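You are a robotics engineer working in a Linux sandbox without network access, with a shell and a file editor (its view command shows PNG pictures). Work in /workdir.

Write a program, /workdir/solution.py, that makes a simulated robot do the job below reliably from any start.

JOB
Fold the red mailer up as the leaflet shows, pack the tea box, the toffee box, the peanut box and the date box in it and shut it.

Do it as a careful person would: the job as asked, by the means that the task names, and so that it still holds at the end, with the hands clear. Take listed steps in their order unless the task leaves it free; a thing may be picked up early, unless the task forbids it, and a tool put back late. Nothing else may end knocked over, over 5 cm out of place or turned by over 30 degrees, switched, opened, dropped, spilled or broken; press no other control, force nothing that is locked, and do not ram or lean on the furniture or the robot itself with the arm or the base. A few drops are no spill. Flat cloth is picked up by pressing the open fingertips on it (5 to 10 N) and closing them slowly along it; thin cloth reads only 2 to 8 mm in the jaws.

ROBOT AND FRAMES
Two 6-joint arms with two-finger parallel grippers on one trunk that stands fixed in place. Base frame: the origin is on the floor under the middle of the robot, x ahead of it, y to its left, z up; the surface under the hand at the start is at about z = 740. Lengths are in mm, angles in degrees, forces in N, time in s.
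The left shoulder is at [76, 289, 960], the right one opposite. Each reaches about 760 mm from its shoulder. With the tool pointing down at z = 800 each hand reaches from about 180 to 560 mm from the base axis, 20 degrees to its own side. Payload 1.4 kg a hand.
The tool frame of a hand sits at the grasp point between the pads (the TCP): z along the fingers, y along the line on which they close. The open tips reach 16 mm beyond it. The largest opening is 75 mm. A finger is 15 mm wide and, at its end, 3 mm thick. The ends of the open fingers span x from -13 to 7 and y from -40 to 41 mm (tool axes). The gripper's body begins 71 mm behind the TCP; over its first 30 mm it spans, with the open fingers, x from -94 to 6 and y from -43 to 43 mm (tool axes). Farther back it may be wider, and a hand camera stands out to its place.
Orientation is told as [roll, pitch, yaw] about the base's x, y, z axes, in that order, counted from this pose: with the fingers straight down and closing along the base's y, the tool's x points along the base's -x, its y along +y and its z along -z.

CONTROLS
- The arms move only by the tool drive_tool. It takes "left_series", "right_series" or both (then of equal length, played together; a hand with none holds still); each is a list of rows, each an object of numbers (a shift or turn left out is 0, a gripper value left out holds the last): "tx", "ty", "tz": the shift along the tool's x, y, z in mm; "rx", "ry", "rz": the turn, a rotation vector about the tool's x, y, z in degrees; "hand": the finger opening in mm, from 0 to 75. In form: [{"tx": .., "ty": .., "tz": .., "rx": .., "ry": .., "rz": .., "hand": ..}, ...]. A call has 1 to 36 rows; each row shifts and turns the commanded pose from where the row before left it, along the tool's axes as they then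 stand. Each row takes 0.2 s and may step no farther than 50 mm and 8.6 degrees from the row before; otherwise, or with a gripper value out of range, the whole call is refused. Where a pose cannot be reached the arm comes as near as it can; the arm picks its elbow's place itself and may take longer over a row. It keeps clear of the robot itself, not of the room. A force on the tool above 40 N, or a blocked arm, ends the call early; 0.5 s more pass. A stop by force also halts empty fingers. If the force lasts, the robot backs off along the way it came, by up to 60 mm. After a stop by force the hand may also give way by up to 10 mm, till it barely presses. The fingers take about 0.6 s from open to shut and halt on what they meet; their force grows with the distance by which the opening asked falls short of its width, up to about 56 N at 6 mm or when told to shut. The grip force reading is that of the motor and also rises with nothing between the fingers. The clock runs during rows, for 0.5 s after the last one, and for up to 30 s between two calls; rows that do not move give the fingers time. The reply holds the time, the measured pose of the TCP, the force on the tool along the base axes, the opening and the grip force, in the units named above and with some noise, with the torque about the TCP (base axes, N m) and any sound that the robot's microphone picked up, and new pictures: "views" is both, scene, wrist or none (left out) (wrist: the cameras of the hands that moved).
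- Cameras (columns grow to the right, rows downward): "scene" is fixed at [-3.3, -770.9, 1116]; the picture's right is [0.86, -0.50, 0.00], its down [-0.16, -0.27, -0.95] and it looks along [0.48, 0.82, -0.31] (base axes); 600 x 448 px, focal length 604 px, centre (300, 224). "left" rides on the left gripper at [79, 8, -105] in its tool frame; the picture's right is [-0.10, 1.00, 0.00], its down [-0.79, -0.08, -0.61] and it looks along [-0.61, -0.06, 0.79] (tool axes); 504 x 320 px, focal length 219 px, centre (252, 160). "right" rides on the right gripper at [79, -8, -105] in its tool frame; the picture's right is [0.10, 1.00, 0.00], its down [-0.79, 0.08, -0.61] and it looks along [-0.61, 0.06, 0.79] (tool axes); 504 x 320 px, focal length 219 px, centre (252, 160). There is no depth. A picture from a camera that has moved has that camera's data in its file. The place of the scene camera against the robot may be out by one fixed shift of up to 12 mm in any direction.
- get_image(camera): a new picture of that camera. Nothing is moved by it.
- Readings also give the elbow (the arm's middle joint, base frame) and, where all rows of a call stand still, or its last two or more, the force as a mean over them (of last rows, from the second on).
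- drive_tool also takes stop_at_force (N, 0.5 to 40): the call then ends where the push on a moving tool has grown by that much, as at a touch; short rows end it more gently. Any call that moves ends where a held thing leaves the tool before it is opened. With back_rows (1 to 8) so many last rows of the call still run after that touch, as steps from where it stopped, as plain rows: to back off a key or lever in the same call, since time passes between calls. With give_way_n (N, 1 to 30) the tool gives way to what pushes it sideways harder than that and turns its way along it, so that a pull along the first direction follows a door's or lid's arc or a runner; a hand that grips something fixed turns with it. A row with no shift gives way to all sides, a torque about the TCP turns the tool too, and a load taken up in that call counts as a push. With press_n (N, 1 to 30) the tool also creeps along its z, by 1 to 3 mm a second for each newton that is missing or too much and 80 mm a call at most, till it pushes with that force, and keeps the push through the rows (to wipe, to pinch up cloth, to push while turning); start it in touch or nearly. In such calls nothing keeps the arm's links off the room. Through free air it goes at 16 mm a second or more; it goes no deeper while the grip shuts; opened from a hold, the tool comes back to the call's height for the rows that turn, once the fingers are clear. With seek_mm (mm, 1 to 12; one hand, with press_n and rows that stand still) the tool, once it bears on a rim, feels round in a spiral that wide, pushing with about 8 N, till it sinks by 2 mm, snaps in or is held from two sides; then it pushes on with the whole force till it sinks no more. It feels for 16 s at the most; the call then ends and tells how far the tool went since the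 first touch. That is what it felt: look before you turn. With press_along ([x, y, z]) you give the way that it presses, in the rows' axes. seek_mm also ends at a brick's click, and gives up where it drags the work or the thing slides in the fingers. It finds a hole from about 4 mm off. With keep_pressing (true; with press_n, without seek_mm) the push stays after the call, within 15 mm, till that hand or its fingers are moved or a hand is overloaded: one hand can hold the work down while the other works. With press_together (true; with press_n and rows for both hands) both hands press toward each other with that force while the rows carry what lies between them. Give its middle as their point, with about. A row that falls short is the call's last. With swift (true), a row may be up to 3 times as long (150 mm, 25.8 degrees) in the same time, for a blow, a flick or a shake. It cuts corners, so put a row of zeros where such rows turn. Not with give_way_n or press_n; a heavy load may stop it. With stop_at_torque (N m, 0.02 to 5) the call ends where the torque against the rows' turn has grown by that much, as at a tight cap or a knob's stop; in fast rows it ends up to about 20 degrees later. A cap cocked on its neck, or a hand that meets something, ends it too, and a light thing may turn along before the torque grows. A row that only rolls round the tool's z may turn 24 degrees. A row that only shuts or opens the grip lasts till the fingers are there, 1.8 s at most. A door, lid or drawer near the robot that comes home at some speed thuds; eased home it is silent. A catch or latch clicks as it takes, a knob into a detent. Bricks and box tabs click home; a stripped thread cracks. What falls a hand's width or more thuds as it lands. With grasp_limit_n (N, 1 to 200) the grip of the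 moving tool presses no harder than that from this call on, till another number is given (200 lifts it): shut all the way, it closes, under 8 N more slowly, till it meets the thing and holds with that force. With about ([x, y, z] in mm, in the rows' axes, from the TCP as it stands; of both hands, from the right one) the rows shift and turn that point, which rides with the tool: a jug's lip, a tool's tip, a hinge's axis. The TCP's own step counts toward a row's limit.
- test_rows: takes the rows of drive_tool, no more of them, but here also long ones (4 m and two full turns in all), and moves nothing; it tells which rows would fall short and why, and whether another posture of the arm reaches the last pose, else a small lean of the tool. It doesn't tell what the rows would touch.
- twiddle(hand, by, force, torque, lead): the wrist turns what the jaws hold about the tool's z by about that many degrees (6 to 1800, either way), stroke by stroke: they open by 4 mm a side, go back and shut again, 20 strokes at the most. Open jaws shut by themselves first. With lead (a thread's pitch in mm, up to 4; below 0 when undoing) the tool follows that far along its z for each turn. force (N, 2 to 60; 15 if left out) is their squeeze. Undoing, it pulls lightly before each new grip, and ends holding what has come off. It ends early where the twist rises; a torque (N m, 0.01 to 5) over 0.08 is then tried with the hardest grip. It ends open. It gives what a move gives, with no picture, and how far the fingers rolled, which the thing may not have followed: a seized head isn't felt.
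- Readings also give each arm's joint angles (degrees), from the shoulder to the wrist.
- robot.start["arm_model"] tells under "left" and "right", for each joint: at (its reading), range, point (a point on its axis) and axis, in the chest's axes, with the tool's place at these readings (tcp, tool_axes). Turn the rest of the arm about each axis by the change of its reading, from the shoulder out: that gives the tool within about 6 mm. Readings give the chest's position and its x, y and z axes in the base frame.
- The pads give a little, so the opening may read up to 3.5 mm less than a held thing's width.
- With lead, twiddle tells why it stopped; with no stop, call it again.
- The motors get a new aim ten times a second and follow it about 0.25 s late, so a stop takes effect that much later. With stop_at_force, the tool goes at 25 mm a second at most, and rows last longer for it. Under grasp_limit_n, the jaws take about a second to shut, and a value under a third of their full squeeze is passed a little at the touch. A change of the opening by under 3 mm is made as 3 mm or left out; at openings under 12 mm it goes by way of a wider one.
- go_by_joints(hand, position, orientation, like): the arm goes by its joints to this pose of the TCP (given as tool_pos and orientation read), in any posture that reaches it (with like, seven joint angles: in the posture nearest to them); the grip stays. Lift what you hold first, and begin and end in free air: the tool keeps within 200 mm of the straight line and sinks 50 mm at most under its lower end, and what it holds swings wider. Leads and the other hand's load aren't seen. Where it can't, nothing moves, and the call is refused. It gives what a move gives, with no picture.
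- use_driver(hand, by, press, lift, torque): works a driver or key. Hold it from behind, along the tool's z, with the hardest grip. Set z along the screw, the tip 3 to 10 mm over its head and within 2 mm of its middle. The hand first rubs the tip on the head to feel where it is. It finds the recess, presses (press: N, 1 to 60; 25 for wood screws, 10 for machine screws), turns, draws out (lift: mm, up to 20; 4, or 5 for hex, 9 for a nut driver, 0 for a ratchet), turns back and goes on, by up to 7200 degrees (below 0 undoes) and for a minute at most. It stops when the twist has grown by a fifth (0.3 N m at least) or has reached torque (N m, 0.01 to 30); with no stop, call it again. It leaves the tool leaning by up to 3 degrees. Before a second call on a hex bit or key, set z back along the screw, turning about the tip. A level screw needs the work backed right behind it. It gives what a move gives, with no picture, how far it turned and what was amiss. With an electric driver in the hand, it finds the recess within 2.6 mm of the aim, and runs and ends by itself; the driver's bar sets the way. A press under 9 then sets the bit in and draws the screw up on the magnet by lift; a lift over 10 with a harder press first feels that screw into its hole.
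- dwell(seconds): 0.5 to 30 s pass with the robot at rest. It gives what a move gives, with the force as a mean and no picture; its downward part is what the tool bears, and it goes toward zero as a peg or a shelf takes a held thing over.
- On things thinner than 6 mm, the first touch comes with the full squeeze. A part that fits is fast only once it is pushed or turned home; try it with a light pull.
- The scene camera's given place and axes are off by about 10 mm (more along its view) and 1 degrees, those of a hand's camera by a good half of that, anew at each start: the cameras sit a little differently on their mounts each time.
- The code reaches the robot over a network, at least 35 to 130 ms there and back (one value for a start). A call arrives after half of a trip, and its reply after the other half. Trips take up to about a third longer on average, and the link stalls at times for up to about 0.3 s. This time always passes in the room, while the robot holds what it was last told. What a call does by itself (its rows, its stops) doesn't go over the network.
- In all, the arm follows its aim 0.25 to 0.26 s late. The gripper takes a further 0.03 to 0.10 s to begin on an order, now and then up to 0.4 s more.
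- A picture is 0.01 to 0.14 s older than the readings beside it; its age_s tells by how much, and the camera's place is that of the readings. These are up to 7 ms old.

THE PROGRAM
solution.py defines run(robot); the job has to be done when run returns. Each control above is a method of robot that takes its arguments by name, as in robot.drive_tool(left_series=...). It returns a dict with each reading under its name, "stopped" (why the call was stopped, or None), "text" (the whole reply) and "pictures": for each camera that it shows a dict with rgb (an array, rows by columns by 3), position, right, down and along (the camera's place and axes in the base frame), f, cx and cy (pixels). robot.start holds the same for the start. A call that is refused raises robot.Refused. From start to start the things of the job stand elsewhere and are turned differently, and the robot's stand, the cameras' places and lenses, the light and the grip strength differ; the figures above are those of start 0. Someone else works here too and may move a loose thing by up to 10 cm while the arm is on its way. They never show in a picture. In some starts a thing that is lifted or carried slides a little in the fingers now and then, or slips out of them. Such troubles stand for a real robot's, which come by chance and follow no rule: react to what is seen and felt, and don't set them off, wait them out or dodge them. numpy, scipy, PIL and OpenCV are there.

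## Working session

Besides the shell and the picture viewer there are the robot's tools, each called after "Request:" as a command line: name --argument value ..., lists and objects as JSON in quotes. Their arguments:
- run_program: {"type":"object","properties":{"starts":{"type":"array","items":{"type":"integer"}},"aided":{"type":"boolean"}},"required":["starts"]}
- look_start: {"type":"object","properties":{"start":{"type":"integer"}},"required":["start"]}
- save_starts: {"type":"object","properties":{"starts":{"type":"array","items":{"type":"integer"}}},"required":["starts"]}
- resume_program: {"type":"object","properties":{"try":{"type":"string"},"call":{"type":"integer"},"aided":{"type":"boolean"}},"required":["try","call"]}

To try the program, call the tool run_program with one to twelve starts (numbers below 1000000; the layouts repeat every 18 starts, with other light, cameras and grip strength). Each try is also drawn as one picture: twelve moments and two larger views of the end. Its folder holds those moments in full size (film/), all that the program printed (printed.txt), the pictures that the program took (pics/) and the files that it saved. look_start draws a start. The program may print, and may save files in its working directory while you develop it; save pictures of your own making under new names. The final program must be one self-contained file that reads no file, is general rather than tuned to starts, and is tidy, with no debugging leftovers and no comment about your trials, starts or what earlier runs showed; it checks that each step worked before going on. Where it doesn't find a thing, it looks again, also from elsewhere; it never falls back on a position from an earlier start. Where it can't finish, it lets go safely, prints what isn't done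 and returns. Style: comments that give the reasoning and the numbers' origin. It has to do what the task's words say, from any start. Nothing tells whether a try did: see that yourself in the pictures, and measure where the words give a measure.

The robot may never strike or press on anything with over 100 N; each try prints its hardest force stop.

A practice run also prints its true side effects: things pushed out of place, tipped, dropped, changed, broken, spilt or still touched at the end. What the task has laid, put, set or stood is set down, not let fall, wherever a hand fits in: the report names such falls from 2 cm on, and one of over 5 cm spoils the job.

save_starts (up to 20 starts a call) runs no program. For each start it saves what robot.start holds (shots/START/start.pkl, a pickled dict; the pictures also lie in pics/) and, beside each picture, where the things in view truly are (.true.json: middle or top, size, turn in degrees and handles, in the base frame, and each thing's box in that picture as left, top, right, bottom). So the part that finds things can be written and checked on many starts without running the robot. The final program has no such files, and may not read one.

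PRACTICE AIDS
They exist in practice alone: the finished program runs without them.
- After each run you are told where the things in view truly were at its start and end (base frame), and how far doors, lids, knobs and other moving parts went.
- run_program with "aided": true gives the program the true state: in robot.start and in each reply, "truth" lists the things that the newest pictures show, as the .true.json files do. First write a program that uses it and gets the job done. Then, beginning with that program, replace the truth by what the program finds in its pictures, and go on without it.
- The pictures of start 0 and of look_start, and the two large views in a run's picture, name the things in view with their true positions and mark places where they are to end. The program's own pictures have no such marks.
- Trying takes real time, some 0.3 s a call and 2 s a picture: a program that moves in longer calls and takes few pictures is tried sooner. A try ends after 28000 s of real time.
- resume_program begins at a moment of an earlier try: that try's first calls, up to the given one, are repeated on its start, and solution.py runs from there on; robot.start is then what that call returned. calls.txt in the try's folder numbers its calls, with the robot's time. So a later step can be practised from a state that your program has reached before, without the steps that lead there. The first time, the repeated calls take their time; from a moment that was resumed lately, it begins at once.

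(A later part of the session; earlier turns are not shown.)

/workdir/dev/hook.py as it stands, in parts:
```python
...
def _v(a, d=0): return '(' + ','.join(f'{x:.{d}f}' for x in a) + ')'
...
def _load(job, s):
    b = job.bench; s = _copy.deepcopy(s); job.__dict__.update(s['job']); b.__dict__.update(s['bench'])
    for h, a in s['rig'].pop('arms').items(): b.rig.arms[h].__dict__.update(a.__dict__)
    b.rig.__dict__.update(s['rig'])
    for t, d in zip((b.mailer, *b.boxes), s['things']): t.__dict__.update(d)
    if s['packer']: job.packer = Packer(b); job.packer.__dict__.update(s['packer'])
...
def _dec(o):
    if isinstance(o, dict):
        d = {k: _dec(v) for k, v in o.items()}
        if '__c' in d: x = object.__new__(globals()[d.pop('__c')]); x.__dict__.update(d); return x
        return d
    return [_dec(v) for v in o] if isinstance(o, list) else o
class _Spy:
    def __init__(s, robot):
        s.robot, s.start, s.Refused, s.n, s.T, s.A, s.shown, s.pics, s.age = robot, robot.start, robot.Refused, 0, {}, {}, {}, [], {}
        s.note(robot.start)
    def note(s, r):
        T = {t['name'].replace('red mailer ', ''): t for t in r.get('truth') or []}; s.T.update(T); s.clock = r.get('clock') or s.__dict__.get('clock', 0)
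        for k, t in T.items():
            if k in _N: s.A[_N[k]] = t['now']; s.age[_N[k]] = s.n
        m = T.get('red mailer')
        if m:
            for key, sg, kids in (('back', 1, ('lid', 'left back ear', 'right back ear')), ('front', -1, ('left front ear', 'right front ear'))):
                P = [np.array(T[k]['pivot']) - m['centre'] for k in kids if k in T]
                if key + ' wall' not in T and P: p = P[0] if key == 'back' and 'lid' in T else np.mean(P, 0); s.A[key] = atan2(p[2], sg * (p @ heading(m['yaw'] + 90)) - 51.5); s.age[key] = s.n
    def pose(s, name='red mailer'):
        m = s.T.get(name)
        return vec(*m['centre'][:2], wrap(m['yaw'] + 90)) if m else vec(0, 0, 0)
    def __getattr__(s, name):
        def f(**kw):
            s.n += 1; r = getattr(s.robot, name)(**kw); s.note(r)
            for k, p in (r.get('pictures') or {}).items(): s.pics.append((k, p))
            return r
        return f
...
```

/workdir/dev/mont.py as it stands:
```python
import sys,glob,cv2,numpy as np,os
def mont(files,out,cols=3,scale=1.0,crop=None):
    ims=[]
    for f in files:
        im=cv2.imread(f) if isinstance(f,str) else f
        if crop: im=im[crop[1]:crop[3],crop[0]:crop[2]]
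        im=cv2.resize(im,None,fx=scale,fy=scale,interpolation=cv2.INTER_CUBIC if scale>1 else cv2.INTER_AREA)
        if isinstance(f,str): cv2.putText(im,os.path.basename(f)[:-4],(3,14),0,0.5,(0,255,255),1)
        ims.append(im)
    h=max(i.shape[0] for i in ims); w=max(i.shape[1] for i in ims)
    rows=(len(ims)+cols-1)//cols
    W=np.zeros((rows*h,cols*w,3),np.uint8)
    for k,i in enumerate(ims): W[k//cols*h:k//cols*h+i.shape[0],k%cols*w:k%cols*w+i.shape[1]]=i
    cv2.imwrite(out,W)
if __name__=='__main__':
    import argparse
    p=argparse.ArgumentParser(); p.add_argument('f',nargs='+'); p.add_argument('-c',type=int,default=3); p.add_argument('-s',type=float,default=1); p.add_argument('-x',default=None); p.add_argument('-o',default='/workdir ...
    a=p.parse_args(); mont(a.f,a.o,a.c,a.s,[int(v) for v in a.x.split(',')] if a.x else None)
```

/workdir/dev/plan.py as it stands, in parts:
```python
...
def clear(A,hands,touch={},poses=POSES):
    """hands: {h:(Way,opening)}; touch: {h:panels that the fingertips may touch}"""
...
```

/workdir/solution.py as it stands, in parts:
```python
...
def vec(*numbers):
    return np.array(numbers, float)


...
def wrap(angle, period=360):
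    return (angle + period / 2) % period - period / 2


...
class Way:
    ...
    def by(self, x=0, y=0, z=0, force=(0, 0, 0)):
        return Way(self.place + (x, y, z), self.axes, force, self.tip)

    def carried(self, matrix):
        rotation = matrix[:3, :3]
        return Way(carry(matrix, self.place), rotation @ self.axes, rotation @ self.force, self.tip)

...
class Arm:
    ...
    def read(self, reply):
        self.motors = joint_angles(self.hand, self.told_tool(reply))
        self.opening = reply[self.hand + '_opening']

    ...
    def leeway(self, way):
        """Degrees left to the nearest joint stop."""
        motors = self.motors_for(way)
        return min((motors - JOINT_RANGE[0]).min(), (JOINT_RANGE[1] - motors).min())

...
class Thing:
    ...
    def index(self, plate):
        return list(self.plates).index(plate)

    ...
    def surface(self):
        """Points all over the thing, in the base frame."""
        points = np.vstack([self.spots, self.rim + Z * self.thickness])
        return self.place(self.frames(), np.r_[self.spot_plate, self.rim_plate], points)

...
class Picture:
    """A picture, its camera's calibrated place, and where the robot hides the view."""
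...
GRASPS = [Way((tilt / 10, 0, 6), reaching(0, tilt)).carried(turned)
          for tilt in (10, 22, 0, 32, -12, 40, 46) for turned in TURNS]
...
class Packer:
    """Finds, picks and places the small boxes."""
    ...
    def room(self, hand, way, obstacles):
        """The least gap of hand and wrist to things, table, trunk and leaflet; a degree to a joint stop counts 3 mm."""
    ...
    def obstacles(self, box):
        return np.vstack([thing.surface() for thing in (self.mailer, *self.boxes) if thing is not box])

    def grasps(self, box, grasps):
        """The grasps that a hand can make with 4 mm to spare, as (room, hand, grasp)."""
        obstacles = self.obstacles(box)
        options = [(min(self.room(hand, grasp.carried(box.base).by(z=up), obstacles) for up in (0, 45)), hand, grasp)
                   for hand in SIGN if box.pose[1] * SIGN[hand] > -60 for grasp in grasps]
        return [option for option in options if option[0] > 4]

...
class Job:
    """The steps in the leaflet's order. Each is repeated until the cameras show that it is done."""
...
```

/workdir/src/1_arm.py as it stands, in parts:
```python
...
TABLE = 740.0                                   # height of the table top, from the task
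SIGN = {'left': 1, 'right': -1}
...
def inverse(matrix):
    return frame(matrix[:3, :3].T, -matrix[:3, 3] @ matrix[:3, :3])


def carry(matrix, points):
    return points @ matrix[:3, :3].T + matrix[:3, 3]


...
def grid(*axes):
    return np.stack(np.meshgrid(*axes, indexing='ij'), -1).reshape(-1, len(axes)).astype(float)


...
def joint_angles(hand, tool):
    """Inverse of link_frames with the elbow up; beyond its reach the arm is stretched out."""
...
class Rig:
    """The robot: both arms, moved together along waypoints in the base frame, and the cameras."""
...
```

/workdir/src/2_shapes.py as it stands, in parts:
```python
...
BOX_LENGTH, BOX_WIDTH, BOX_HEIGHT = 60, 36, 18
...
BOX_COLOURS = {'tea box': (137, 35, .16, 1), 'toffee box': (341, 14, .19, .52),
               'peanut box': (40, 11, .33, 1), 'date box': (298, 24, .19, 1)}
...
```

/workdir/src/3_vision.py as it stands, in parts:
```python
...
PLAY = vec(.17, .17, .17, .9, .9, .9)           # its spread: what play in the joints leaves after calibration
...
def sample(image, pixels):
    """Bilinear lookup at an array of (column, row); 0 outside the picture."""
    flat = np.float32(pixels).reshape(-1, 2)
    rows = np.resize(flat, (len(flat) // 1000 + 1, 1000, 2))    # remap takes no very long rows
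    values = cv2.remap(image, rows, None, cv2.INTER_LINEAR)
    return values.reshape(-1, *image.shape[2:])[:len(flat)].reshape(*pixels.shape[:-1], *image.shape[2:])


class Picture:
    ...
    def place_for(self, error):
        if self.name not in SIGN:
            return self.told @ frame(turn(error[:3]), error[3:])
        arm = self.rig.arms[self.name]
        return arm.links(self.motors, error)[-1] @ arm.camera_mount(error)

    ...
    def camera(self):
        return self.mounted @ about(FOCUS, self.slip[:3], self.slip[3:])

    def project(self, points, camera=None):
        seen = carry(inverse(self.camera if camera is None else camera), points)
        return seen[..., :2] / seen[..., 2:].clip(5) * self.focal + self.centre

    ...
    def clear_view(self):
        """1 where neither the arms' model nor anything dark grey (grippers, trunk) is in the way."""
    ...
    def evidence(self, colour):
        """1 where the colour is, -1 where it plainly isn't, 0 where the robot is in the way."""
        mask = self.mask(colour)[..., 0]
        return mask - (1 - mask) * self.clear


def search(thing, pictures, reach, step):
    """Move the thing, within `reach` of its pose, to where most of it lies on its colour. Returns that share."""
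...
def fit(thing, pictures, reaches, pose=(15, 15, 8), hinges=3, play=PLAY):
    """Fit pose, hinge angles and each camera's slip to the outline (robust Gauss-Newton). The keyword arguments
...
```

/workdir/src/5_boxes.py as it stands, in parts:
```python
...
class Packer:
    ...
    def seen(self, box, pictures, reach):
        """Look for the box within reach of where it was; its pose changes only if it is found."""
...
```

Request:
resume_program --try "046_start1" --call 187 --aided true

```text
start 1: the program ran to its end; ended at 334 s after 45 calls; force stops 0; side effects: none; picture: runs/050_start1/film.png
truly, at the start (base frame, mm): red mailer middle [469.0, 4.0, 741.0], turned 43.0 degrees; tea box middle [638.0, 319.0, 749.0], turned -48.0 degrees; red mailer inside top [466.0, 7.0, 743.0], turned 43.0 degrees; toffee box middle [456.0, 323.0, 749.0], turned 57.0 degrees; peanut box middle [606.0, -313.0, 749.0], turned 139.0 degrees; date box middle [466.0, -256.0, 749.0], turned -109.0 degrees; red mailer left inner wall middle [329.0, -125.0, 741.0], turned to -0.0 degrees (shut 90.0, open 0.0); red mailer left wall top middle [353.0, -103.0, 741.0], turned to -0.0 degrees (shut 90.0, open 0.0); red mailer left outer wall middle [378.0, -80.0, 741.0], turned to -0.0 degrees (shut 90.0, open 0.0); red mailer left back ear middle [332.0, -13.0, 741.0], turned to 0.0 degrees (shut 90.0, open 0.0); red mailer left front ear middle [441.0, -132.0, 741.0], turned to -0.0 degrees (shut 90.0, open 0.0); red mailer left lid wing middle [282.0, 53.0, 741.0], turned to 0.0 degrees (shut 90.0, open 0.0); red mailer back wall middle [413.0, 64.0, 741.0], turned to -0.0 degrees (shut 90.0, open 0.0); red mailer front wall middle [525.0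, -56.0, 741.0], turned to 0.0 degrees (shut 90.0, open 0.0); red mailer lid middle [359.0, 123.0, 741.0], turned to -0.0 degrees (shut 90.0, open 0.0); red mailer tuck flap middle [307.0, 180.0, 741.0], turned to -0.0 degrees (shut 90.0, open 0.0)
truly, at the end (base frame, mm): red mailer middle [363.0, 8.0, 742.0], turned -87.0 degrees; tea box middle [485.0, 353.0, 749.0], turned -90.0 degrees; red mailer inside top [367.0, 8.0, 743.0], turned -87.0 degrees; toffee box middle [406.0, 351.0, 749.0], turned 90.0 degrees; peanut box middle [495.0, -347.0, 749.0], turned 91.0 degrees; date box middle [411.0, -345.0, 749.0], turned -89.0 degrees; red mailer left back ear middle [437.0, 125.0, 742.0], turned to 0.0 degrees (shut 90.0, open 0.0); red mailer left outer wall middle [356.0, 132.0, 742.0], turned to -0.0 degrees (shut 90.0, open 0.0); red mailer left wall top middle [355.0, 166.0, 742.0], turned to 0.1 degrees (shut 90.0, open 0.0); red mailer back wall middle [445.0, 12.0, 742.0], turned to -0.0 degrees (shut 90.0, open 0.0); red mailer left lid wing middle [520.0, 121.0, 742.0], turned to 0.1 degrees (shut 90.0, open 0.0); red mailer left inner wall middle [353.0, 199.0, 742.0], turned to -0.0 degrees (shut 90.0, open 0.0); red mailer right inner wall middle [373.0, -182.0, 742.0], turned to -0.0 degrees (shut 90.0, open 0.0); red mailer right wall top middle [371.0, -149.0, 742.0], turned to 0.4 degrees (shut 90.0, open 0.0); red mailer right back ear middle [449.0, -100.0, 742.0], turned to 0.1 degrees (shut 90.0, open 0.0); red mailer right outer wall middle [369.0, -116.0, 742.0], turned to -0.0 degrees (shut 90.0, open 0.0)
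truly, parts that move: red mailer left inner wall turns from 90 (shut) to 0 (open) degrees: -0 at the start, -0 to -0 on the way, -0 at the end; red mailer left wall top turns from 90 (shut) to 0 (open) degrees: -0 at the start, -0 to 0.1 on the way, 0.1 at the end; red mailer left outer wall turns from 90 (shut) to 0 (open) degrees: -0 at the start, -0 to -0 on the way, -0 at the end; red mailer left back ear turns from 90 (shut) to 0 (open) degrees: 0 at the start, 0 to 0 on the way, 0 at the end; red mailer left front ear turns from 90 (shut) to 0 (open) degrees: -0 at the start, -0 to -0 on the way, 0 at the end; red mailer left lid wing turns from 90 (shut) to 0 (open) degrees: 0 at the start, 0 to 0.1 on the way, 0.1 at the end; red mailer back wall turns from 90 (shut) to 0 (open) degrees: -0 at the start, -0 to -0 on the way, -0 at the end; red mailer front wall turns from 90 (shut) to 0 (open) degrees: 0 at the start, 0 to 0.1 on the way, 0.1 at the end
```

```bash
cd /workdir; for r in runs/050*; do echo $r; grep -A4 "^MU\|EXC\|Trying" $r/out.txt | sed 's/  \.[0-9]* _fric:[0-9]*//; s/ l([^ ]* r(/ r(/; s/o0//' | tr '\n' ' ' | sed 's/-- /\n/g'; echo; done
```

```text
runs/050_start1
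MU vert  r(-3.8,-106.9,1.1)F(-0.0,5.5,-10.3)    r(-3.3,-105.5,1.5)F(0.1,8.3,-10.6)    r(-3.1,-81.3,1.7)F(1.1,8.0,-11.2)    r(-2.3,-75.1,2.0)F(0.9,10.1,-9.6) BAC=2   
MU camunder  r(-3.5,-106.9,2.9)F(-0.2,4.9,-9.4)    r(-12.6,-75.6,4.1)F(-0.1,0.7,-2.5)    r(-13.8,-60.7,4.4)F(0.2,0.9,-1.7) BAC=0 FRO=0    r(-14.0,-43.2,7.3)F(-0.0,-0.0,-0.3)   
MU back  r(-2.8,-106.9,2.3)F(-0.3,5.3,-11.5)    r(-3.8,-89.3,3.1)F(0.2,5.9,-9.9)    r(-6.8,-76.7,2.8)F(0.5,7.0,-9.6)    r(-14.2,-51.7,4.2)F(1.5,6.6,-9.2) FRO=0   
MU table  l(-1.5,101.6,2.5)F(0.1,-0.2,-12.3)    l(-5.6,98.9,1.7)F(-3.7,0.6,-11.3)    l(-28.3,101.4,0.5)F(-5.6,0.4,-13.7) M=(403,3,2)    l(-71.1,107.0,1.2)F(-6.7,0.5,-16.7) M=(362,6,3)   
```

```bash
cd /workdir; grep -v "survey:\|withdraw\|find_comm" runs/046_start0/out.txt | sed -n '1,7p;52,72p' | cut -c1-150; cat dry | head -70
```

```text
== find the mailer and the boxes #0 t0
 survey (440,-32,-27) gauge(6,1,-1) misfit 0.67
  seen 17 tea True (630,196,63) d(2,-0,-0) z0 
  seen 17 tof True (399,247,6) d(2,1,0) z0 
  seen 17 pea True (545,-379,0) d(2,-1,1) z0 
  seen 17 dat True (628,-275,59) d(-0,-3,-1) z0 
== make room #17 t20
  seen 88 tea False (480,0,0) d(-149,-195,-63) z0 
  .89 find:913 l(-94,317,208)F(-0,-0,2)o74 r(97,-317,211)F(0,0,-2)o75  
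  seen 92 tea True (629,193,62) d(-0,-2,-1) z0 
  .93 go:962 l(68,284,43)F(-1,-0,1)o38 r(99,-285,170)F(-0,0,0)o75  
  .94 drag:1035 l(-0,293,53)F(-1,-0,1)o14  
  .95 drag:1037 l(-0,294,53)F(-2,-0,1)o75  
  seen 96 tea False (629,193,62) d(-0,-2,-1) z0 
Looking for the tea box again: the tea box is lost from view
  .104 find:913 l(-55,165,206)F(-0,-0,1)o75 r(41,-171,206)F(-0,0,0)o75  
  seen 107 tea False (480,0,0) d(-149,-195,-63) z0 
  .108 find:913 l(-96,316,210)F(0,-0,0)o75 r(96,-316,211)F(0,0,-1)o75  
  seen 111 tea True (629,193,63) d(0,-2,-0) z0 
  .112 go:962 l(68,284,42)F(-0,0,0)o18 r(97,-284,172)F(-0,0,0)o75  
  .113 drag:1035 l(-2,295,55)F(1,0,-1)o15  
  .114 drag:1037 l(-2,294,54)F(1,1,-1)o75  
  seen 115 tea False (629,193,63) d(0,-2,-0) z0 
Looking for the tea box again: the tea box is lost from view
  .123 find:913 l(-56,166,206)F(-0,-0,2)o75 r(42,-170,205)F(-0,0,0)o75  
  seen 126 tea False (480,0,0) d(-149,-195,-63) z0 
  .127 find:913 l(-93,316,208)F(-0,-0,0)o75 r(94,-316,210)F(-0,-0,1)o75  
  seen 130 tea True (629,193,63) d(0,-2,-1) z0 
#!/usr/bin/env python3
"""dry [layout..]: run the program on a perfect fake robot with stubbed vision; report near collisions"""
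import os; os.environ['OMP_NUM_THREADS']='1'
import sys,glob,pickle,json,traceback,time
os.chdir('/workdir'); src=''.join(open(f).read() for f in sorted(glob.glob('src/[0-9]_*.py'))); exec(compile(src,'solution.py','exec'))
from scipy.spatial import cKDTree
QUICK='-q' in sys.argv
def where(): return [f'{f.name}:{f.lineno}' for f in traceback.extract_stack() if f.filename=='solution.py' and f.name not in ('move','call','both','go','press','<lambda>')][-1]
@lru_cache(None)
def hull(h,op):
    S=hand_solids(h,op); F=[np.vstack([ConvexHull(s).equations,np.c_[np.eye(3),-s.max(0)],np.c_[-np.eye(3),s.min(0)]]) for s in S]
    pts=np.vstack([np.linspace(a,b,4) for s in S for i,a in enumerate(s) for b in s[:i]])
    return np.vstack(F),np.cumsum([0]+[len(f) for f in F[:-1]]),np.unique(pts.round(),axis=0)
class Fake:
    Refused=KeyboardInterrupt
    def __init__(s,n):
        s.start=pickle.load(open(f'shots/{n}/start.pkl','rb')); s.r=dict(s.start); s.t=0; s.T={}; s.n=0
        for c in ('scene','left','right'): s.T.update({t['name']:t for t in json.load(open(f'shots/{n}/pics/000_{c}.true.json'))['things']})
        s.M={h:Arm(h,s.start).told_tool(s.start) for h in SIGN}
    def pose(s,k): return vec(*s.T[k]['centre'][:2],wrap(s.T[k]['yaw']+90))
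    def dwell(s,seconds): s.t+=seconds; return s.r
    def drive_tool(s,**kw):
        from scipy.spatial.transform import Rotation
        N=max(len(kw.get(h+'_series',[])) for h in SIGN); s.t+=.6+.2*N; s.n+=1; worst={}; b=JOB.bench; w=where(); fn=w.split(':')[0]
        mm=sys._getframe(2).f_locals.get('mm',0); P=b.mailer.surface(); own=np.r_[b.mailer.spot_plate,b.mailer.rim_plate]; BX=np.vstack([x.surface() for x in b.boxes])
        def note(k,v,lim):
            if v<lim: worst[k]=min(worst.get(k,(99,)),(round(v),i))
        for i in range(N):
            for h in SIGN:
                if h+'_series' in kw:
                    row=kw[h+'_series'][i]; s.M[h]=s.M[h]@frame(turn([row[k] for k in('rx','ry','rz')]),[row[k] for k in('tx','ty','tz')])
                    if 'hand' in row: s.r[h+'_opening']=row['hand'] or (WIDTH if fn=='pick' else 7 if fn=='crease_wing' else 3)
            if QUICK and fn not in ('slide_blank','survey','pick','pack','set_aside','drag','put'): continue
            L={h:b.rig.arms[h].limbs(joint_angles(h,s.M[h])) for h in SIGN}; H={h:hull(h,round(s.r[h+'_opening'])) for h in SIGN}
            for h in SIGN:
                pl,cut,pts=H[h]; o=OTHER[h]; sd=lambda Q:np.maximum.reduceat(carry(inverse(s.M[h]),Q)@pl[:,:3].T+pl[:,3],cut,1)
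                note('hands',sd(carry(s.M[o],H[o][2][::3])).min(),12); D=sd(L[o]); k=np.unravel_index(D.argmin(),D.shape); note(f'{h[0]}{k[1]}-arm{k[0]}',D.min()-34,10); note('arms',cKDTree(L[h]).query(L[o])[0].min()-76,12)
                W=carry(s.M[h],pts); note(h[0]+'plat',min(np.maximum(W[:,0]-140,W[:,2]-893).min(),np.maximum(L[h][12:,0]-178,L[h][12:,2]-931).min()),25)
                note(h[0]+'table',W[pts[:,2]<-20,2].min()-740,8)
                q=joint_angles(h,s.M[h]); m=np.minimum(q-JOINT_RANGE[0],JOINT_RANGE[1]-q); note(f'{h[0]}j{m.argmin()+1}',m.min(),3)
                if h+'_series' in kw:
                    D=sd(BX); note(h[0]+'-box',D[:,2 if mm<25 or fn in('pack','set_aside','pick','put') else 0:].min(),4)
                    if mm>=25 and (N>5 or fn in('pack','put')):
                        D=sd(P); k=np.unravel_index(D.argmin(),D.shape); name=list(b.mailer.plates)[own[k[0]]]
                        if P[k[0],2]>746 or k[1]>1: note(f'{h[0]}{k[1]//2}-{name}',D.min(),4)
                        note(h[0]+'arm-card',cKDTree(P).query(L[h])[0].min()-36,4)
        for h in SIGN:
            s.r[h+'_tool_pos']=s.M[h][:3,3]+0; s.r[h+'_orientation']=Rotation.from_matrix(s.M[h][:3,:3]@np.diag([-1.,1,-1])).as_euler('xyz',degrees=True)
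            low=carry(s.M[h],b.rig.arms[h].goal.tip)[2]
            if low<740: s.r[h+'_tool_pos'][2]+=740-low
        if worst: print('  ',w,N,*[f'{k}:{v}@{i}' for k,(v,i) in worst.items()])
        s.r['heard']='click'; return s.r
ARM_ERROR=ARM_ERROR*0; STIFFNESS=STIFFNESS*1e3
def survey(self,views):
    f=self.rig.robot; self.both(HOME)
    if not JOB.packer:
        self.mailer.pose=f.pose('red mailer')
        for b in self.boxes: b.pose=f.pose(b.name)
    m=carry(self.mailer.base,BLANK_MIDDLE); base=on_table(np.clip(m[0]-36,380,420),np.clip(m[1],-100,100),0)
    for v in [*views,HOME]: self.both(v,base=base)
Bench.survey=survey; Bench.look=lambda s,*a,**k:s.unsure.clear(); Packer.seen=lambda *a,**k:True; Packer.find=lambda *a:None; Rig.pictures=lambda *a:None
pick0=Packer.pick
def pick(s,box,hand,grasp):
    global WIDTH; WIDTH=abs(grasp.axes[:2,1])@(36,60); print('   pick',box.name,box.pose.round(),hand,WIDTH.round(),np.degrees(np.arccos(-grasp.axes[2,2])).round(),where()); return pick0(s,box,hand,grasp)
Packer.pick=pick
drag0=Packer.drag
def drag(s,box):
    print('   drag',box.name,box.pose.round()); drag0(s,box); box.pose=box.pose+np.r_[60*unit(vec(400,350*np.sign(box.pose[1]))-box.pose[:2]),0]
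Packer.drag=drag
a0=Job.achieve
```

```bash
cd /workdir; grep -n "drag" -B1 runs/046_start0/out.txt | head -8| cut -c1-150;  grep -n "drag" -B1 -A1 runs/046_start1/out.txt | head -8| cut -c1-150; ls runs/046_start0/pics | grep png | sed -n 16,26p | tr '\n' ' '; python3 dev/mont.py runs/046_start0/film/0[3-8]*.png -c 3 -s 0.75
```

```text
26-  .29 go:962 l(-198,304,172)F(0,0,-2)o65 r(276,-131,42)F(-1,-1,1)o14  
27:  .30 drag:1035 r(226,-178,51)F(-1,-1,2)o14  
28:  .31 drag:1037 r(226,-180,51)F(-1,-1,1)o75  
--
51-  .55 go:962 l(66,289,39)F(-2,-1,2)o20 r(102,-284,170)F(0,0,-2)o41  
52:  .56 drag:1035 l(-0,297,55)F(-1,-0,1)o14  
53:  .57 drag:1037 l(-1,297,54)F(-0,0,0)o75  
--
69-  .83 go:962 l(117,-333,46)F(0,0,-0)o22 r(-205,264,171)F(-0,-0,-2)o65  
70:  .84 drag:1035 l(172,-289,55)F(-0,-0,-1)o13  
71:  .85 drag:1037 l(172,-288,55)F(-1,-1,-2)o75  
72-  seen 86 tea False (623,310,42) d(64,-15,0) z0 
039_right.png 050_scene.png 051_left.png 052_right.png 054_right.png 066_right.png 072_left.png 083_scene.png 084_left.png 085_right.png 087_scene.png 
```

```bash
cd /workdir; cat > dev/lib.py <<'E'
import os; os.environ['OMP_NUM_THREADS']='1'
import sys,glob,pickle,json,time
os.chdir('/workdir'); _src=''.join(open(f).read() for f in sorted(glob.glob('src/[0-9]_*.py'))); exec(compile(_src,'solution.py','exec'))
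_h=open('dev/hook.py').read(); exec(_h[:_h.index('class _Spy')])
class Fake:
    Refused=KeyboardInterrupt
    def __init__(s,n=0):
        s.start=pickle.load(open(f'shots/{n}/start.pkl','rb')); s.T={}
        for c in ('scene','left','right'): s.T.update({t['name']:t for t in json.load(open(f'shots/{n}/pics/000_{c}.true.json'))['things']})
    def pose(s,k): return tpose(s.T,k)
def tpose(T,k): return vec(*T[k]['centre'][:2],wrap(T[k]['yaw']+90))
def records(run):
    with open(f'runs/{run}/looks.pkl','rb') as f:
        while True:
            try: yield pickle.load(f)
            except EOFError: return
_J=[]
def revive(r):
    if not _J: _J.append(Job(Fake()))
    job=_J[0]; _load(job,_dec(r['state'])); return job
def pics(job,r): return [Picture(job.bench.rig,k,{**p,'rgb':cv2.imdecode(p['rgb'],1)}) for k,p in r['pics']]
E
cat > tmp/g1.py <<'E'
exec(open('/workdir/dev/lib.py').read())
for n in range(18):
    f=Fake(n); job=Job(f); b=job.bench; b.mailer.pose=f.pose('red mailer')
    for x in b.boxes: x.pose=f.pose(x.name)
    P=Packer(b); out=''
    for x in b.boxes:
        if x.pose[0]>600:
            o=P.grasps(x,GRASPS); h='left' if x.pose[1]>0 else 'right'; arm=b.rig.arms[h]
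            d=np.linalg.norm(b.mailer.surface()[:,None,:2]-x.surface()[:,:2],axis=2).min()
            out+=f' {_v(x.pose)} n{len(o)} gap{d:.0f}'
            if not o:
                L=[(round(min(arm.leeway(g.carried(x.base).by(z=u)) for u in(0,45))),round(P.room(h,g.carried(x.base),P.obstacles(x))),i//4,i%4) for i,g in enumerate(GRASPS)]
                out+=str(sorted(L)[-3:])
    print(n,out)
print({k:v for k,v in f.T.items() if 'leaf' in k})
E
python3 tmp/g1.py
```

```text
0  (622,195,-116) n0 gap51[(46, -21, 3, 2), (61, -7, 5, 2), (64, 3, 6, 2)] (623,-273,60) n0 gap37[(44, -23, 3, 3), (58, -10, 5, 3), (61, 0, 6, 3)]
1  (638,319,42) n0 gap111[(45, -10, 6, 3), (46, -16, 5, 0), (55, -7, 6, 0)] (606,-313,-131) n1 gap183
2  (665,293,171) n2 gap161
3 
4 
5 
6 
7  (621,284,-117) n0 gap118[(48, -20, 3, 2), (62, -7, 5, 2), (65, 3, 6, 2)] (649,-296,-66) n1 gap98
8 
9 
10 
11  (613,77,-100) n2 gap24 (683,-311,67) n1 gap34
12  (686,220,117) n0 gap82[(-4, -45, 6, 1), (11, -8, 5, 3), (31, 3, 6, 3)]
13 
14 
15  (619,-356,48) n0 gap49[(48, -7, 6, 0), (56, -13, 5, 3), (59, -5, 6, 3)]
16 
17  (665,-302,-101) n2 gap174
{}
```

```bash
cd /workdir; python3 dev/mont.py shots/{0,1,7,11,12,15}/pics/000_scene.png -c 3 -s 0.8 -x 100,20,600,380
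```

```text
(no output)
```

View /workdir/tmp/m.png

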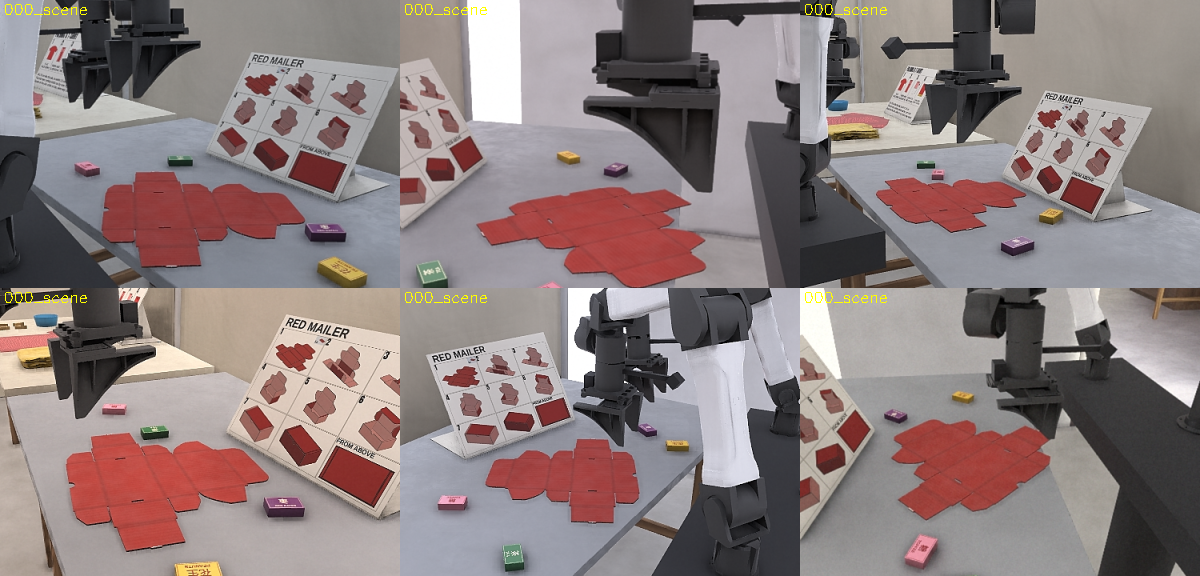

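```bash
cd /workdir; cat > tmp/b1.py <<'E'
exec(open('/workdir/dev/lib.py').read())
sys.path.insert(0,'dev'); from mont import mont
ims=[]; seenk=set()
for run in sys.argv[1:]:
    g=0
    for r in records(run):
        if r['kind']!='seen': continue
        if r['pics']: last=r['pics']
        r['pics']=last
        job=revive(r); name,reach=r['args']; box=[b for b in job.bench.boxes if b.name==name][0]; P=pics(job,r)
        if reach<600: P=P[-1:]
        pk=job.packer or Packer(job.bench); ok=pk.seen(box,P,reach); t=tpose(r['T'],name)+job.bench.gauge; d=box.pose-t; d[2]=wrap(d[2],180)
        if ok and abs(d).max()<6: continue
        key=(run,name,reach,round(t[0]/30))
        if key in seenk: continue
        seenk.add(key); box.pose=t; c=carry(box.base,9*Z)
        p=max(P,key=lambda p:sample(p.clear,p.project(c[None]))[0]/np.linalg.norm(p.camera[:3,3]-c)*p.focal); u=p.project(c)
        px=grid(np.arange(-40,40,.5),np.arange(-50,50,.5))[:,::-1].reshape(160,200,2)+u
        im=sample(p.rgb,px)[...,::-1].astype(np.uint8).copy(); ev=np.uint8(sample(p.evidence(box.colour),px)*127+128)
        cv2.putText(im,f'{run[9:]} {r["n"]} {name[:3]} {reach} {ok}',(2,12),0,.45,(0,255,255)); ims.append(np.vstack([im,np.dstack([ev]*3)])); print(run,r['n'],name,reach,ok,_v(d),p.name,u.round(),len(P))
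if ims: mont(ims[:18],'tmp/m.png',6)
E
python3 tmp/b1.py 046_start0 046_start1 046_start11 046_start17
```

```text
Traceback (most recent call last):
  File "/workdir/tmp/b1.py", line 9, in <module>
    r['pics']=last
              ^^^^
NameError: name 'last' is not defined. Did you mean: 'list'?
```

```bash
cd /workdir; python3 - <<'E'
s=open('tmp/b1.py').read()
s=s.replace("""        if r['kind']!='seen': continue
        if r['pics']: last=r['pics']
""","""        if r['pics']: last=r['pics']
        if r['kind']!='seen': continue
""")
open('tmp/b1.py','w').write(s)
E
python3 tmp/b1.py 046_start0 046_start1 046_start11 046_start17
```

```text
046_start0 32 date box 100 False (45,11,-1) right [260. 104.] 1
046_start0 58 tea box 100 False (1,1,-0) left [228.  99.] 1
046_start0 69 tea box 660 False (-149,-195,-63) scene [324. 222.] 3
046_start1 21 tea box 660 False (-149,-313,-41) scene [138. 364.] 3
046_start1 86 tea box 100 False (64,-15,0) left [257.  79.] 1
046_start1 97 tea box 660 False (-80,-325,-41) scene [184. 378.] 3
046_start1 103 tea box 24 True (7,-5,1) left [257.  92.] 1
046_start1 112 tea box 24 True (4,-6,-1) left [257.  82.] 1
046_start11 17 toffee box 660 False (-111,-260,-61) left [404. 167.] 10
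046_start11 21 peanut box 660 True (-14,-5,1) scene [356. 373.] 3
046_start11 21 date box 660 False (-215,318,-66) scene [454. 292.] 3
046_start11 53 tea box 660 False (-146,-72,-79) left [229. 254.] 10
046_start17 17 date box 660 True (3,-2,-6) scene [296. 203.] 10
046_start17 19 date box 24 False (3,-2,-6) right [266.  73.] 1
```

View /workdir/tmp/m.png

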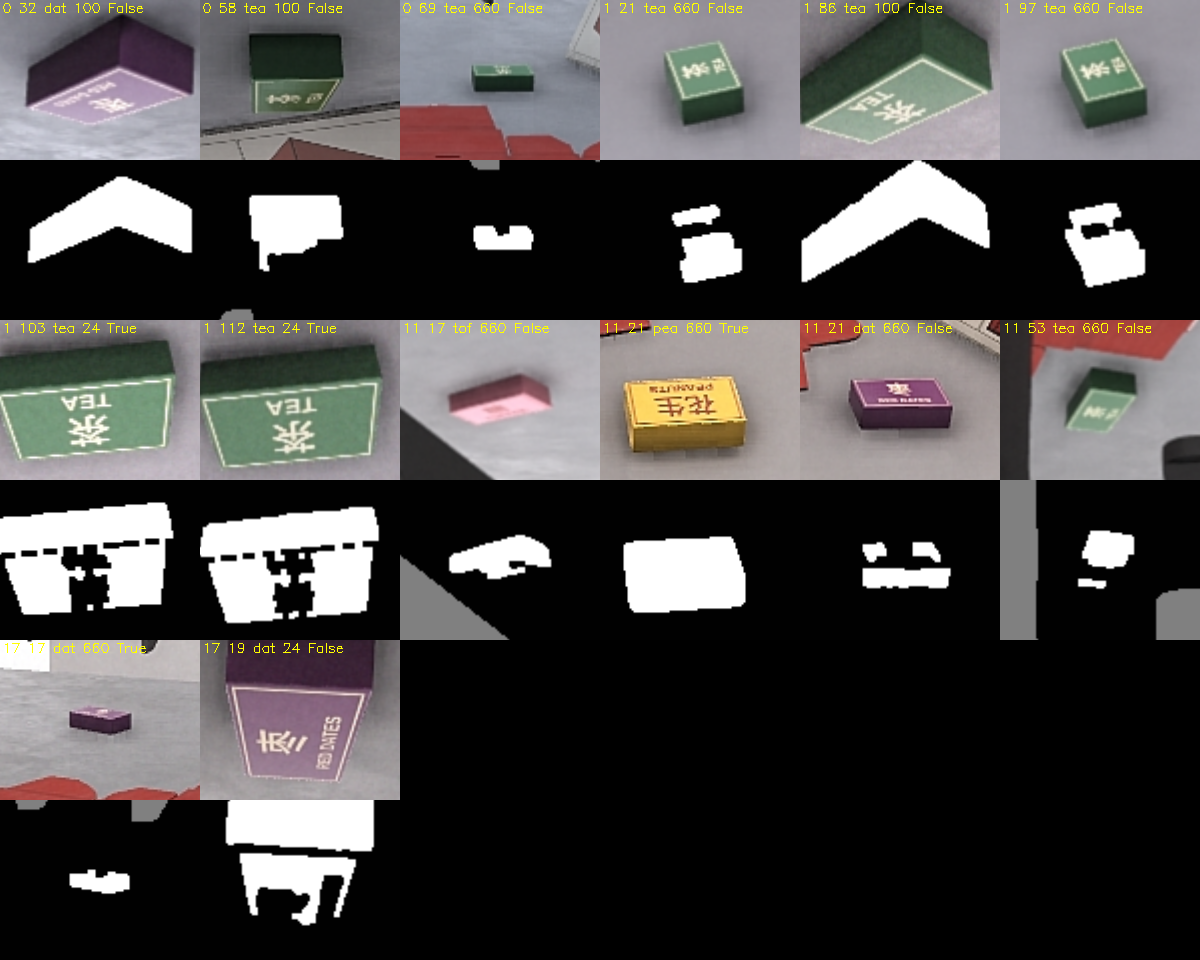

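```bash
cd /workdir; cat > tmp/c1.py <<'E'
exec(open('/workdir/dev/lib.py').read())
from collections import defaultdict
S=defaultdict(list); W=[]
for n in sorted(map(int,os.listdir('shots'))):
    f=Fake(n); rig=Rig(f)
    for c in ('scene','left','right'):
        p=Picture(rig,c,f.start['pictures'][c]); px=p.project(grid(np.arange(340,680,12),np.arange(-500,500,12),[TABLE]))
        s=sample(p.rgb,px); ok=(s.min(1)>70)&(s.min(1)>.75*s.max(1)); w=np.median(s[ok],0); W.append(np.r_[w/w.mean(),w.mean(),ok.sum()])
        hsv=cv2.cvtColor(np.float32(cv2.GaussianBlur(p.rgb,(0,0),.7)/w*.62),cv2.COLOR_RGB2HSV)
        S['table'].append(np.percentile(sample(hsv,px.round())[ok][:,1],(50,90,97)))
        for t in json.load(open(f'shots/{n}/pics/000_{c}.true.json'))['things']:
            if t['name'] in BOX_COLOURS or t['name']=='red mailer':
                b=np.int32([v for k,v in t.items() if 'box' in k][0]).clip(0); a=hsv[b[1]:b[3],b[0]:b[2]].reshape(-1,3); h0=BOX_COLOURS.get(t['name'],(1,))[0]
                a=a[(a[:,1]>.1)&(abs(wrap(a[:,0]-h0))<45)]
                if len(a)>100: S[t['name']].append(np.r_[np.percentile(wrap(a[:,0]-h0),(10,50,90))+h0,np.percentile(a[:,1],(20,50,95)),np.percentile(a[:,2],(10,90))])
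np.set_printoptions(precision=2)
print(np.percentile(W,(0,50,100),axis=0))
for k,v in S.items(): print(k,len(v)); print(np.percentile(v,(3,50,97),axis=0))
E
python3 tmp/c1.py
```

```text
Traceback (most recent call last):
  File "/workdir/tmp/c1.py", line 13, in <module>
    b=np.int32([v for k,v in t.items() if 'box' in k][0]).clip(0); a=hsv[b[1]:b[3],b[0]:b[2]].reshape(-1,3); h0=BOX_COLOURS.get(t['name'],(1,))[0]
               ~~~~~~~~~~~~~~~~~~~~~~~~~~~~~~~~~~~~~~^^^
IndexError: list index out of range
```

```bash
cd /workdir; python3 -c "
import json;print(json.load(open('shots/0/pics/000_left.true.json'))['things'][1])"; sed -i "s/if 'box' in k\]/if isinstance(v,list) and len(v)==4]/" tmp/c1.py; python3 tmp/c1.py
```

```text
{'name': 'tea box', 'centre': [622.0, 195.0, 749.0], 'size': [60.0, 36.0, 18.0], 'yaw': 154.0, 'tilt': 0, 'foot_top_z': [740.0, 758.0], 'box': [306, 191, 333, 218]}Traceback (most recent call last):
  File "/workdir/tmp/c1.py", line 13, in <module>
    b=np.int32([v for k,v in t.items() if isinstance(v,list) and len(v)==4][0]).clip(0); a=hsv[b[1]:b[3],b[0]:b[2]].reshape(-1,3); h0=BOX_COLOURS.get(t['name'],(1,))[0]
               ~~~~~~~~~~~~~~~~~~~~~~~~~~~~~~~~~~~~~~~~~~~~~~~~~~~~~~~~~~~~^^^
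IndexError: list index out of range
```

```bash
cd /workdir; sed -i "s/if t\['name'\] in BOX_COLOURS or t\['name'\]=='red mailer':/if 'box' in t and (t['name'] in BOX_COLOURS or t['name']=='red mailer'):/" tmp/c1.py; python3 tmp/c1.py
```

```text
[[   0.92    0.97    0.98  110.95  526.  ]
 [   0.99    0.98    1.03  149.62 1197.5 ]
 [   1.04    1.      1.1   185.39 1818.  ]]
table 54
[[0.   0.01 0.06]
 [0.01 0.02 0.12]
 [0.01 0.1  0.17]]
red mailer 54
[[2.13 2.84 3.31 0.59 0.61 0.63 0.58 0.65]
 [2.89 3.31 3.71 0.6  0.62 0.64 0.62 0.67]
 [3.27 3.65 4.24 0.62 0.63 0.66 0.65 0.71]]
tea box 44
[[102.58 117.64 125.63   0.16   0.22   0.31   0.14   0.57]
 [109.94 126.02 132.45   0.19   0.26   0.36   0.18   0.65]
 [116.01 131.45 145.91   0.23   0.32   0.41   0.25   0.7 ]]
toffee box 45
[[344.81 348.51 350.06   0.19   0.26   0.37   0.28   0.65]
 [347.95 350.03 352.2    0.26   0.32   0.42   0.36   0.93]
 [349.28 351.33 354.52   0.32   0.36   0.46   0.48   1.01]]
peanut box 45
[[34.12 38.97 41.26  0.24  0.46  0.58  0.27  0.83]
 [36.83 40.62 42.75  0.39  0.57  0.71  0.37  0.89]
 [38.6  42.24 47.65  0.54  0.67  0.76  0.42  0.99]]
date box 44
[[296.02 306.71 318.95   0.15   0.21   0.34   0.16   0.57]
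 [305.74 311.76 325.38   0.19   0.26   0.4    0.2    0.65]
 [310.   317.62 332.49   0.24   0.34   0.43   0.26   0.7 ]]
```

```bash
cd /workdir; cat > ed <<'E'
#!/usr/bin/env python3
"""ed < patch: blocks '@@ file\nold\n==>\nnew' """
import sys,glob
for blk in sys.stdin.read().split('@@ ')[1:]:
    head,rest=blk.split('\n',1); f=head.strip() if '/' in head else glob.glob(f'/workdir/src/{head.strip()}_*.py')[0]; old,new=rest.split('\n==>\n') if '\n==>\n' in rest else (rest.rsplit('\n==>',1)[0],'')
    new=new[:-1] if new.endswith('\n') else new; s=open(f).read()
    if '\n...\n' in old:
        a,b=old.split('\n...\n')
        if s.count(a)!=1 or b not in s[s.index(a):]: print('FAIL',s.count(a),a[:70]); continue
        i=s.index(a); old=s[i:s.index(b,i+len(a))+len(b)]
    if s.count(old)!=1: print('FAIL',s.count(old),old[:70]); continue
    open(f,'w').write(s.replace(old,new) if new else s.replace(old+'\n',''))
E
chmod +x ed; ./ed <<'E'
@@ 2
    colour: (hue, its tolerance, least and most saturation).
==>
    colour: (hue, its tolerance, least saturation), measured in pictures balanced on the grey table.
@@ 2
plates, 3, (1, 11, .42, 1))
==>
plates, 3, (3, 8, .42))
@@ 2
# Hues and saturations that
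...
'date box': (298, 24, .19, 1)}
==>
# Glare leaves little saturation on the boxes' tops; the peanut box's hue is also that of the beige leaflet and walls.
BOX_COLOURS = {'tea box': (126, 32, .08), 'toffee box': (348, 9, .1), 'peanut box': (41, 9, .24), 'date box': (310, 24, .08)}
@@ 3
        self.rgb = np.float32(data['rgb'])
...
        self.clear = self.clear_view()
==>
        self.slip, self.masks = np.zeros(6), {}
        if name in SIGN:
            self.motors = joint_angles(name, self.told @ inverse(rig.arms[name].mount))
        self.mounted = self.place_for(rig.arms[name].error if name in SIGN else rig.scene_error)
        self.rgb = self.balanced(np.float32(data['rgb']))
        self.hsv = cv2.cvtColor(cv2.GaussianBlur(self.rgb, (0, 0), .7) / 255, cv2.COLOR_RGB2HSV)
        self.clear = self.clear_view()

    def balanced(self, rgb):
        """Take out the light's and the camera's cast by making the table a neutral 160."""
        table = sample(rgb, self.project(grid(np.arange(300, 680, 10), np.arange(-500, 500, 10), [TABLE])))
        table = table[(table.min(1) > 70) & (table.min(1) > .75 * table.max(1))]
        return rgb * (160 / np.median(table, 0)) if len(table) > 20 else rgb
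@@ 3
            hue, tolerance, least, most = colour
...
            self.masks[colour] =
==>
            hue, tolerance, least = colour
            hues, saturation, value = np.moveaxis(self.hsv, -1, 0)
            mask = (abs(wrap(hues - hue)) < tolerance) & (saturation > least) & (saturation * value > .04)
            mask = cv2.morphologyEx(np.float32(mask), cv2.MORPH_CLOSE, np.ones((3, 3)))     # over creases and print
            mask = cv2.morphologyEx(mask, cv2.MORPH_OPEN, np.ones((3, 3)))                  # less colour fringes
            if colour in BOX_COLOURS.values():                                              # whole, whatever their print
                joined = cv2.morphologyEx(np.uint8(mask), cv2.MORPH_CLOSE, np.ones((9, 9)))
                for patch in cv2.findContours(joined, cv2.RETR_EXTERNAL, cv2.CHAIN_APPROX_SIMPLE)[0]:
                    cv2.fillConvexPoly(mask, cv2.convexHull(patch), 1)
            self.masks[colour] =
@@ 3
            scores = sum(sample(image, picture.project(points)).mean(1) for picture, image in zip(pictures, maps))
==>
            scores = sum(sample(image, picture.project(points)).mean(1).clip(0) for picture, image in zip(pictures, maps))
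E
python3 tmp/b1.py 046_start0 046_start1 046_start11 046_start17
```

```text
046_start0 58 tea box 100 False (1,1,-0) left [228.  99.] 1
046_start0 69 tea box 660 False (-149,-195,-63) scene [324. 219.] 3
046_start1 21 tea box 660 True (4,-7,0) scene [138. 368.] 3
046_start1 73 peanut box 24 False (0,-4,-0) right [276.  74.] 1
046_start1 86 tea box 100 True (6,-4,2) left [257.  76.] 1
046_start1 97 tea box 660 True (3,-6,0) scene [185. 382.] 3
046_start11 17 toffee box 660 False (-111,-260,-61) left [404. 167.] 10
046_start11 21 peanut box 660 True (-14,-6,1) scene [356. 373.] 3
046_start11 57 tea box 660 False (-146,-72,-79) scene [292. 204.] 3
046_start17 17 peanut box 660 True (-1,-3,6) right [ 85. 197.] 10
046_start17 30 date box 660 True (2,-5,-14) scene [295. 203.] 3
```

View /workdir/tmp/m.png

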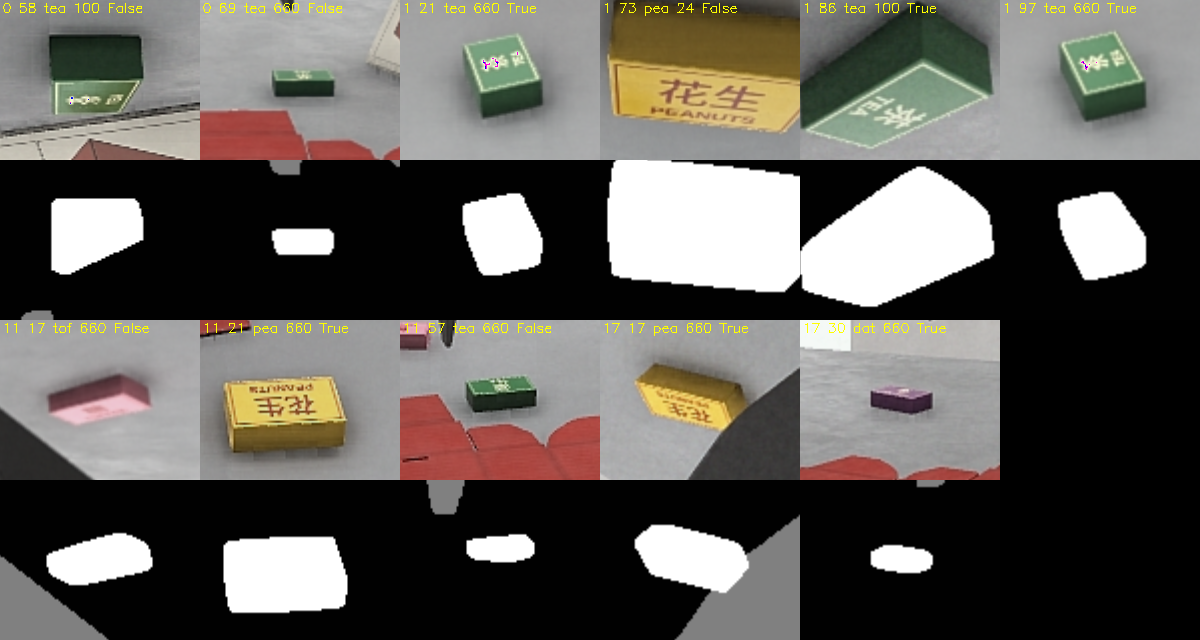

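```bash
cd /workdir; ./ed <<'E'
@@ 3
(saturation * value > .04)
==>
(saturation * value > .025)
@@ 5
        before = box.pose
...
        return found
==>
        before, fits = box.pose, []
        for picture in pictures:
            picture.slip = np.zeros(6)
        if search(box, pictures, (min(reach, 290), reach, 0), (12, 12, 1)) > .4:
            search(box, pictures, (12, 12, 90), (4, 4, 10))
            rough, middle = box.pose, carry(box.base, BOX_HEIGHT / 2 * Z)
            pictures = [picture for picture in pictures if sample(picture.mask(box.colour), picture.project(middle))[0]]
            for yaw in (0, 45, 90, 135):                        # a small picture of a box fits several turns
                box.pose = rough + yaw * Z
                fits.append((fit(box, pictures, (14, 9, 6, 4, 3), (15, 15, 30), play=PLAY * 2), box.pose))
                for picture in pictures:
                    picture.slip = np.zeros(6)
        support, box.pose = max([(.4, before)] + fits, key=lambda result: result[0])
        return support > .4
E
python3 - <<'E'
s=open('/workdir/tmp/b1.py').read()
s=s.replace("ims=[];","SUP=[]; f0=fit\ndef fit(*a,**k): SUP.append(f0(*a,**k)); return SUP[-1]\nALL=[]; ims=[];").replace("if ok and abs(d).max()<6: continue","sup=max(SUP+[0]); SUP.clear(); ALL.append((sup,reach,*abs(d)))\n        if ok and abs(d).max()<6 and sup>.55: continue").replace("len(P))","len(P),round(sup,2))").replace("sample(p.rgb,px)","sample(p.rgb.clip(0,255),px)")
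s+="\nA=np.array(ALL); np.set_printoptions(precision=2)\nfor m in (A[:,1]<50,A[:,1]>50): print(np.percentile(A[m],(5,50,95),axis=0))\n"
open('/workdir/tmp/b1.py','w').write(s)
E
time python3 tmp/b1.py 046_start0 046_start1 046_start11 046_start17
```

```text
046_start0 58 tea box 100 True (2,-5,1) left [228. 100.] 1 0.52
046_start0 69 tea box 660 True (5,6,-2) scene [324. 221.] 3 0.9
046_start1 21 tea box 660 True (3,-7,0) scene [138. 364.] 3 0.98
046_start1 86 tea box 100 True (7,-4,2) left [257.  79.] 1 0.9
046_start1 97 tea box 660 True (3,-6,1) scene [184. 378.] 3 0.98
046_start11 21 toffee box 660 True (9,-0,0) scene [241. 171.] 3 0.95
046_start11 21 peanut box 660 True (-14,-6,-1) scene [351. 378.] 3 0.93
046_start11 53 tea box 660 True (4,-1,-0) left [229. 255.] 10 0.55
046_start17 43 date box 660 True (2,-6,-3) scene [295. 203.] 3 0.9
[[ 0.8  24.    0.13  0.39  0.2 ]
 [ 0.95 24.    1.03  1.54  0.62]
 [ 1.   24.    3.74  4.65  1.05]]
[[  0.52 100.     0.09   0.47   0.1 ]
 [  0.9  660.     2.24   2.94   0.8 ]
 [  0.97 660.     6.34   6.53   3.55]]
real	0m18.015s
user	0m17.691s
sys	0m0.613s
```

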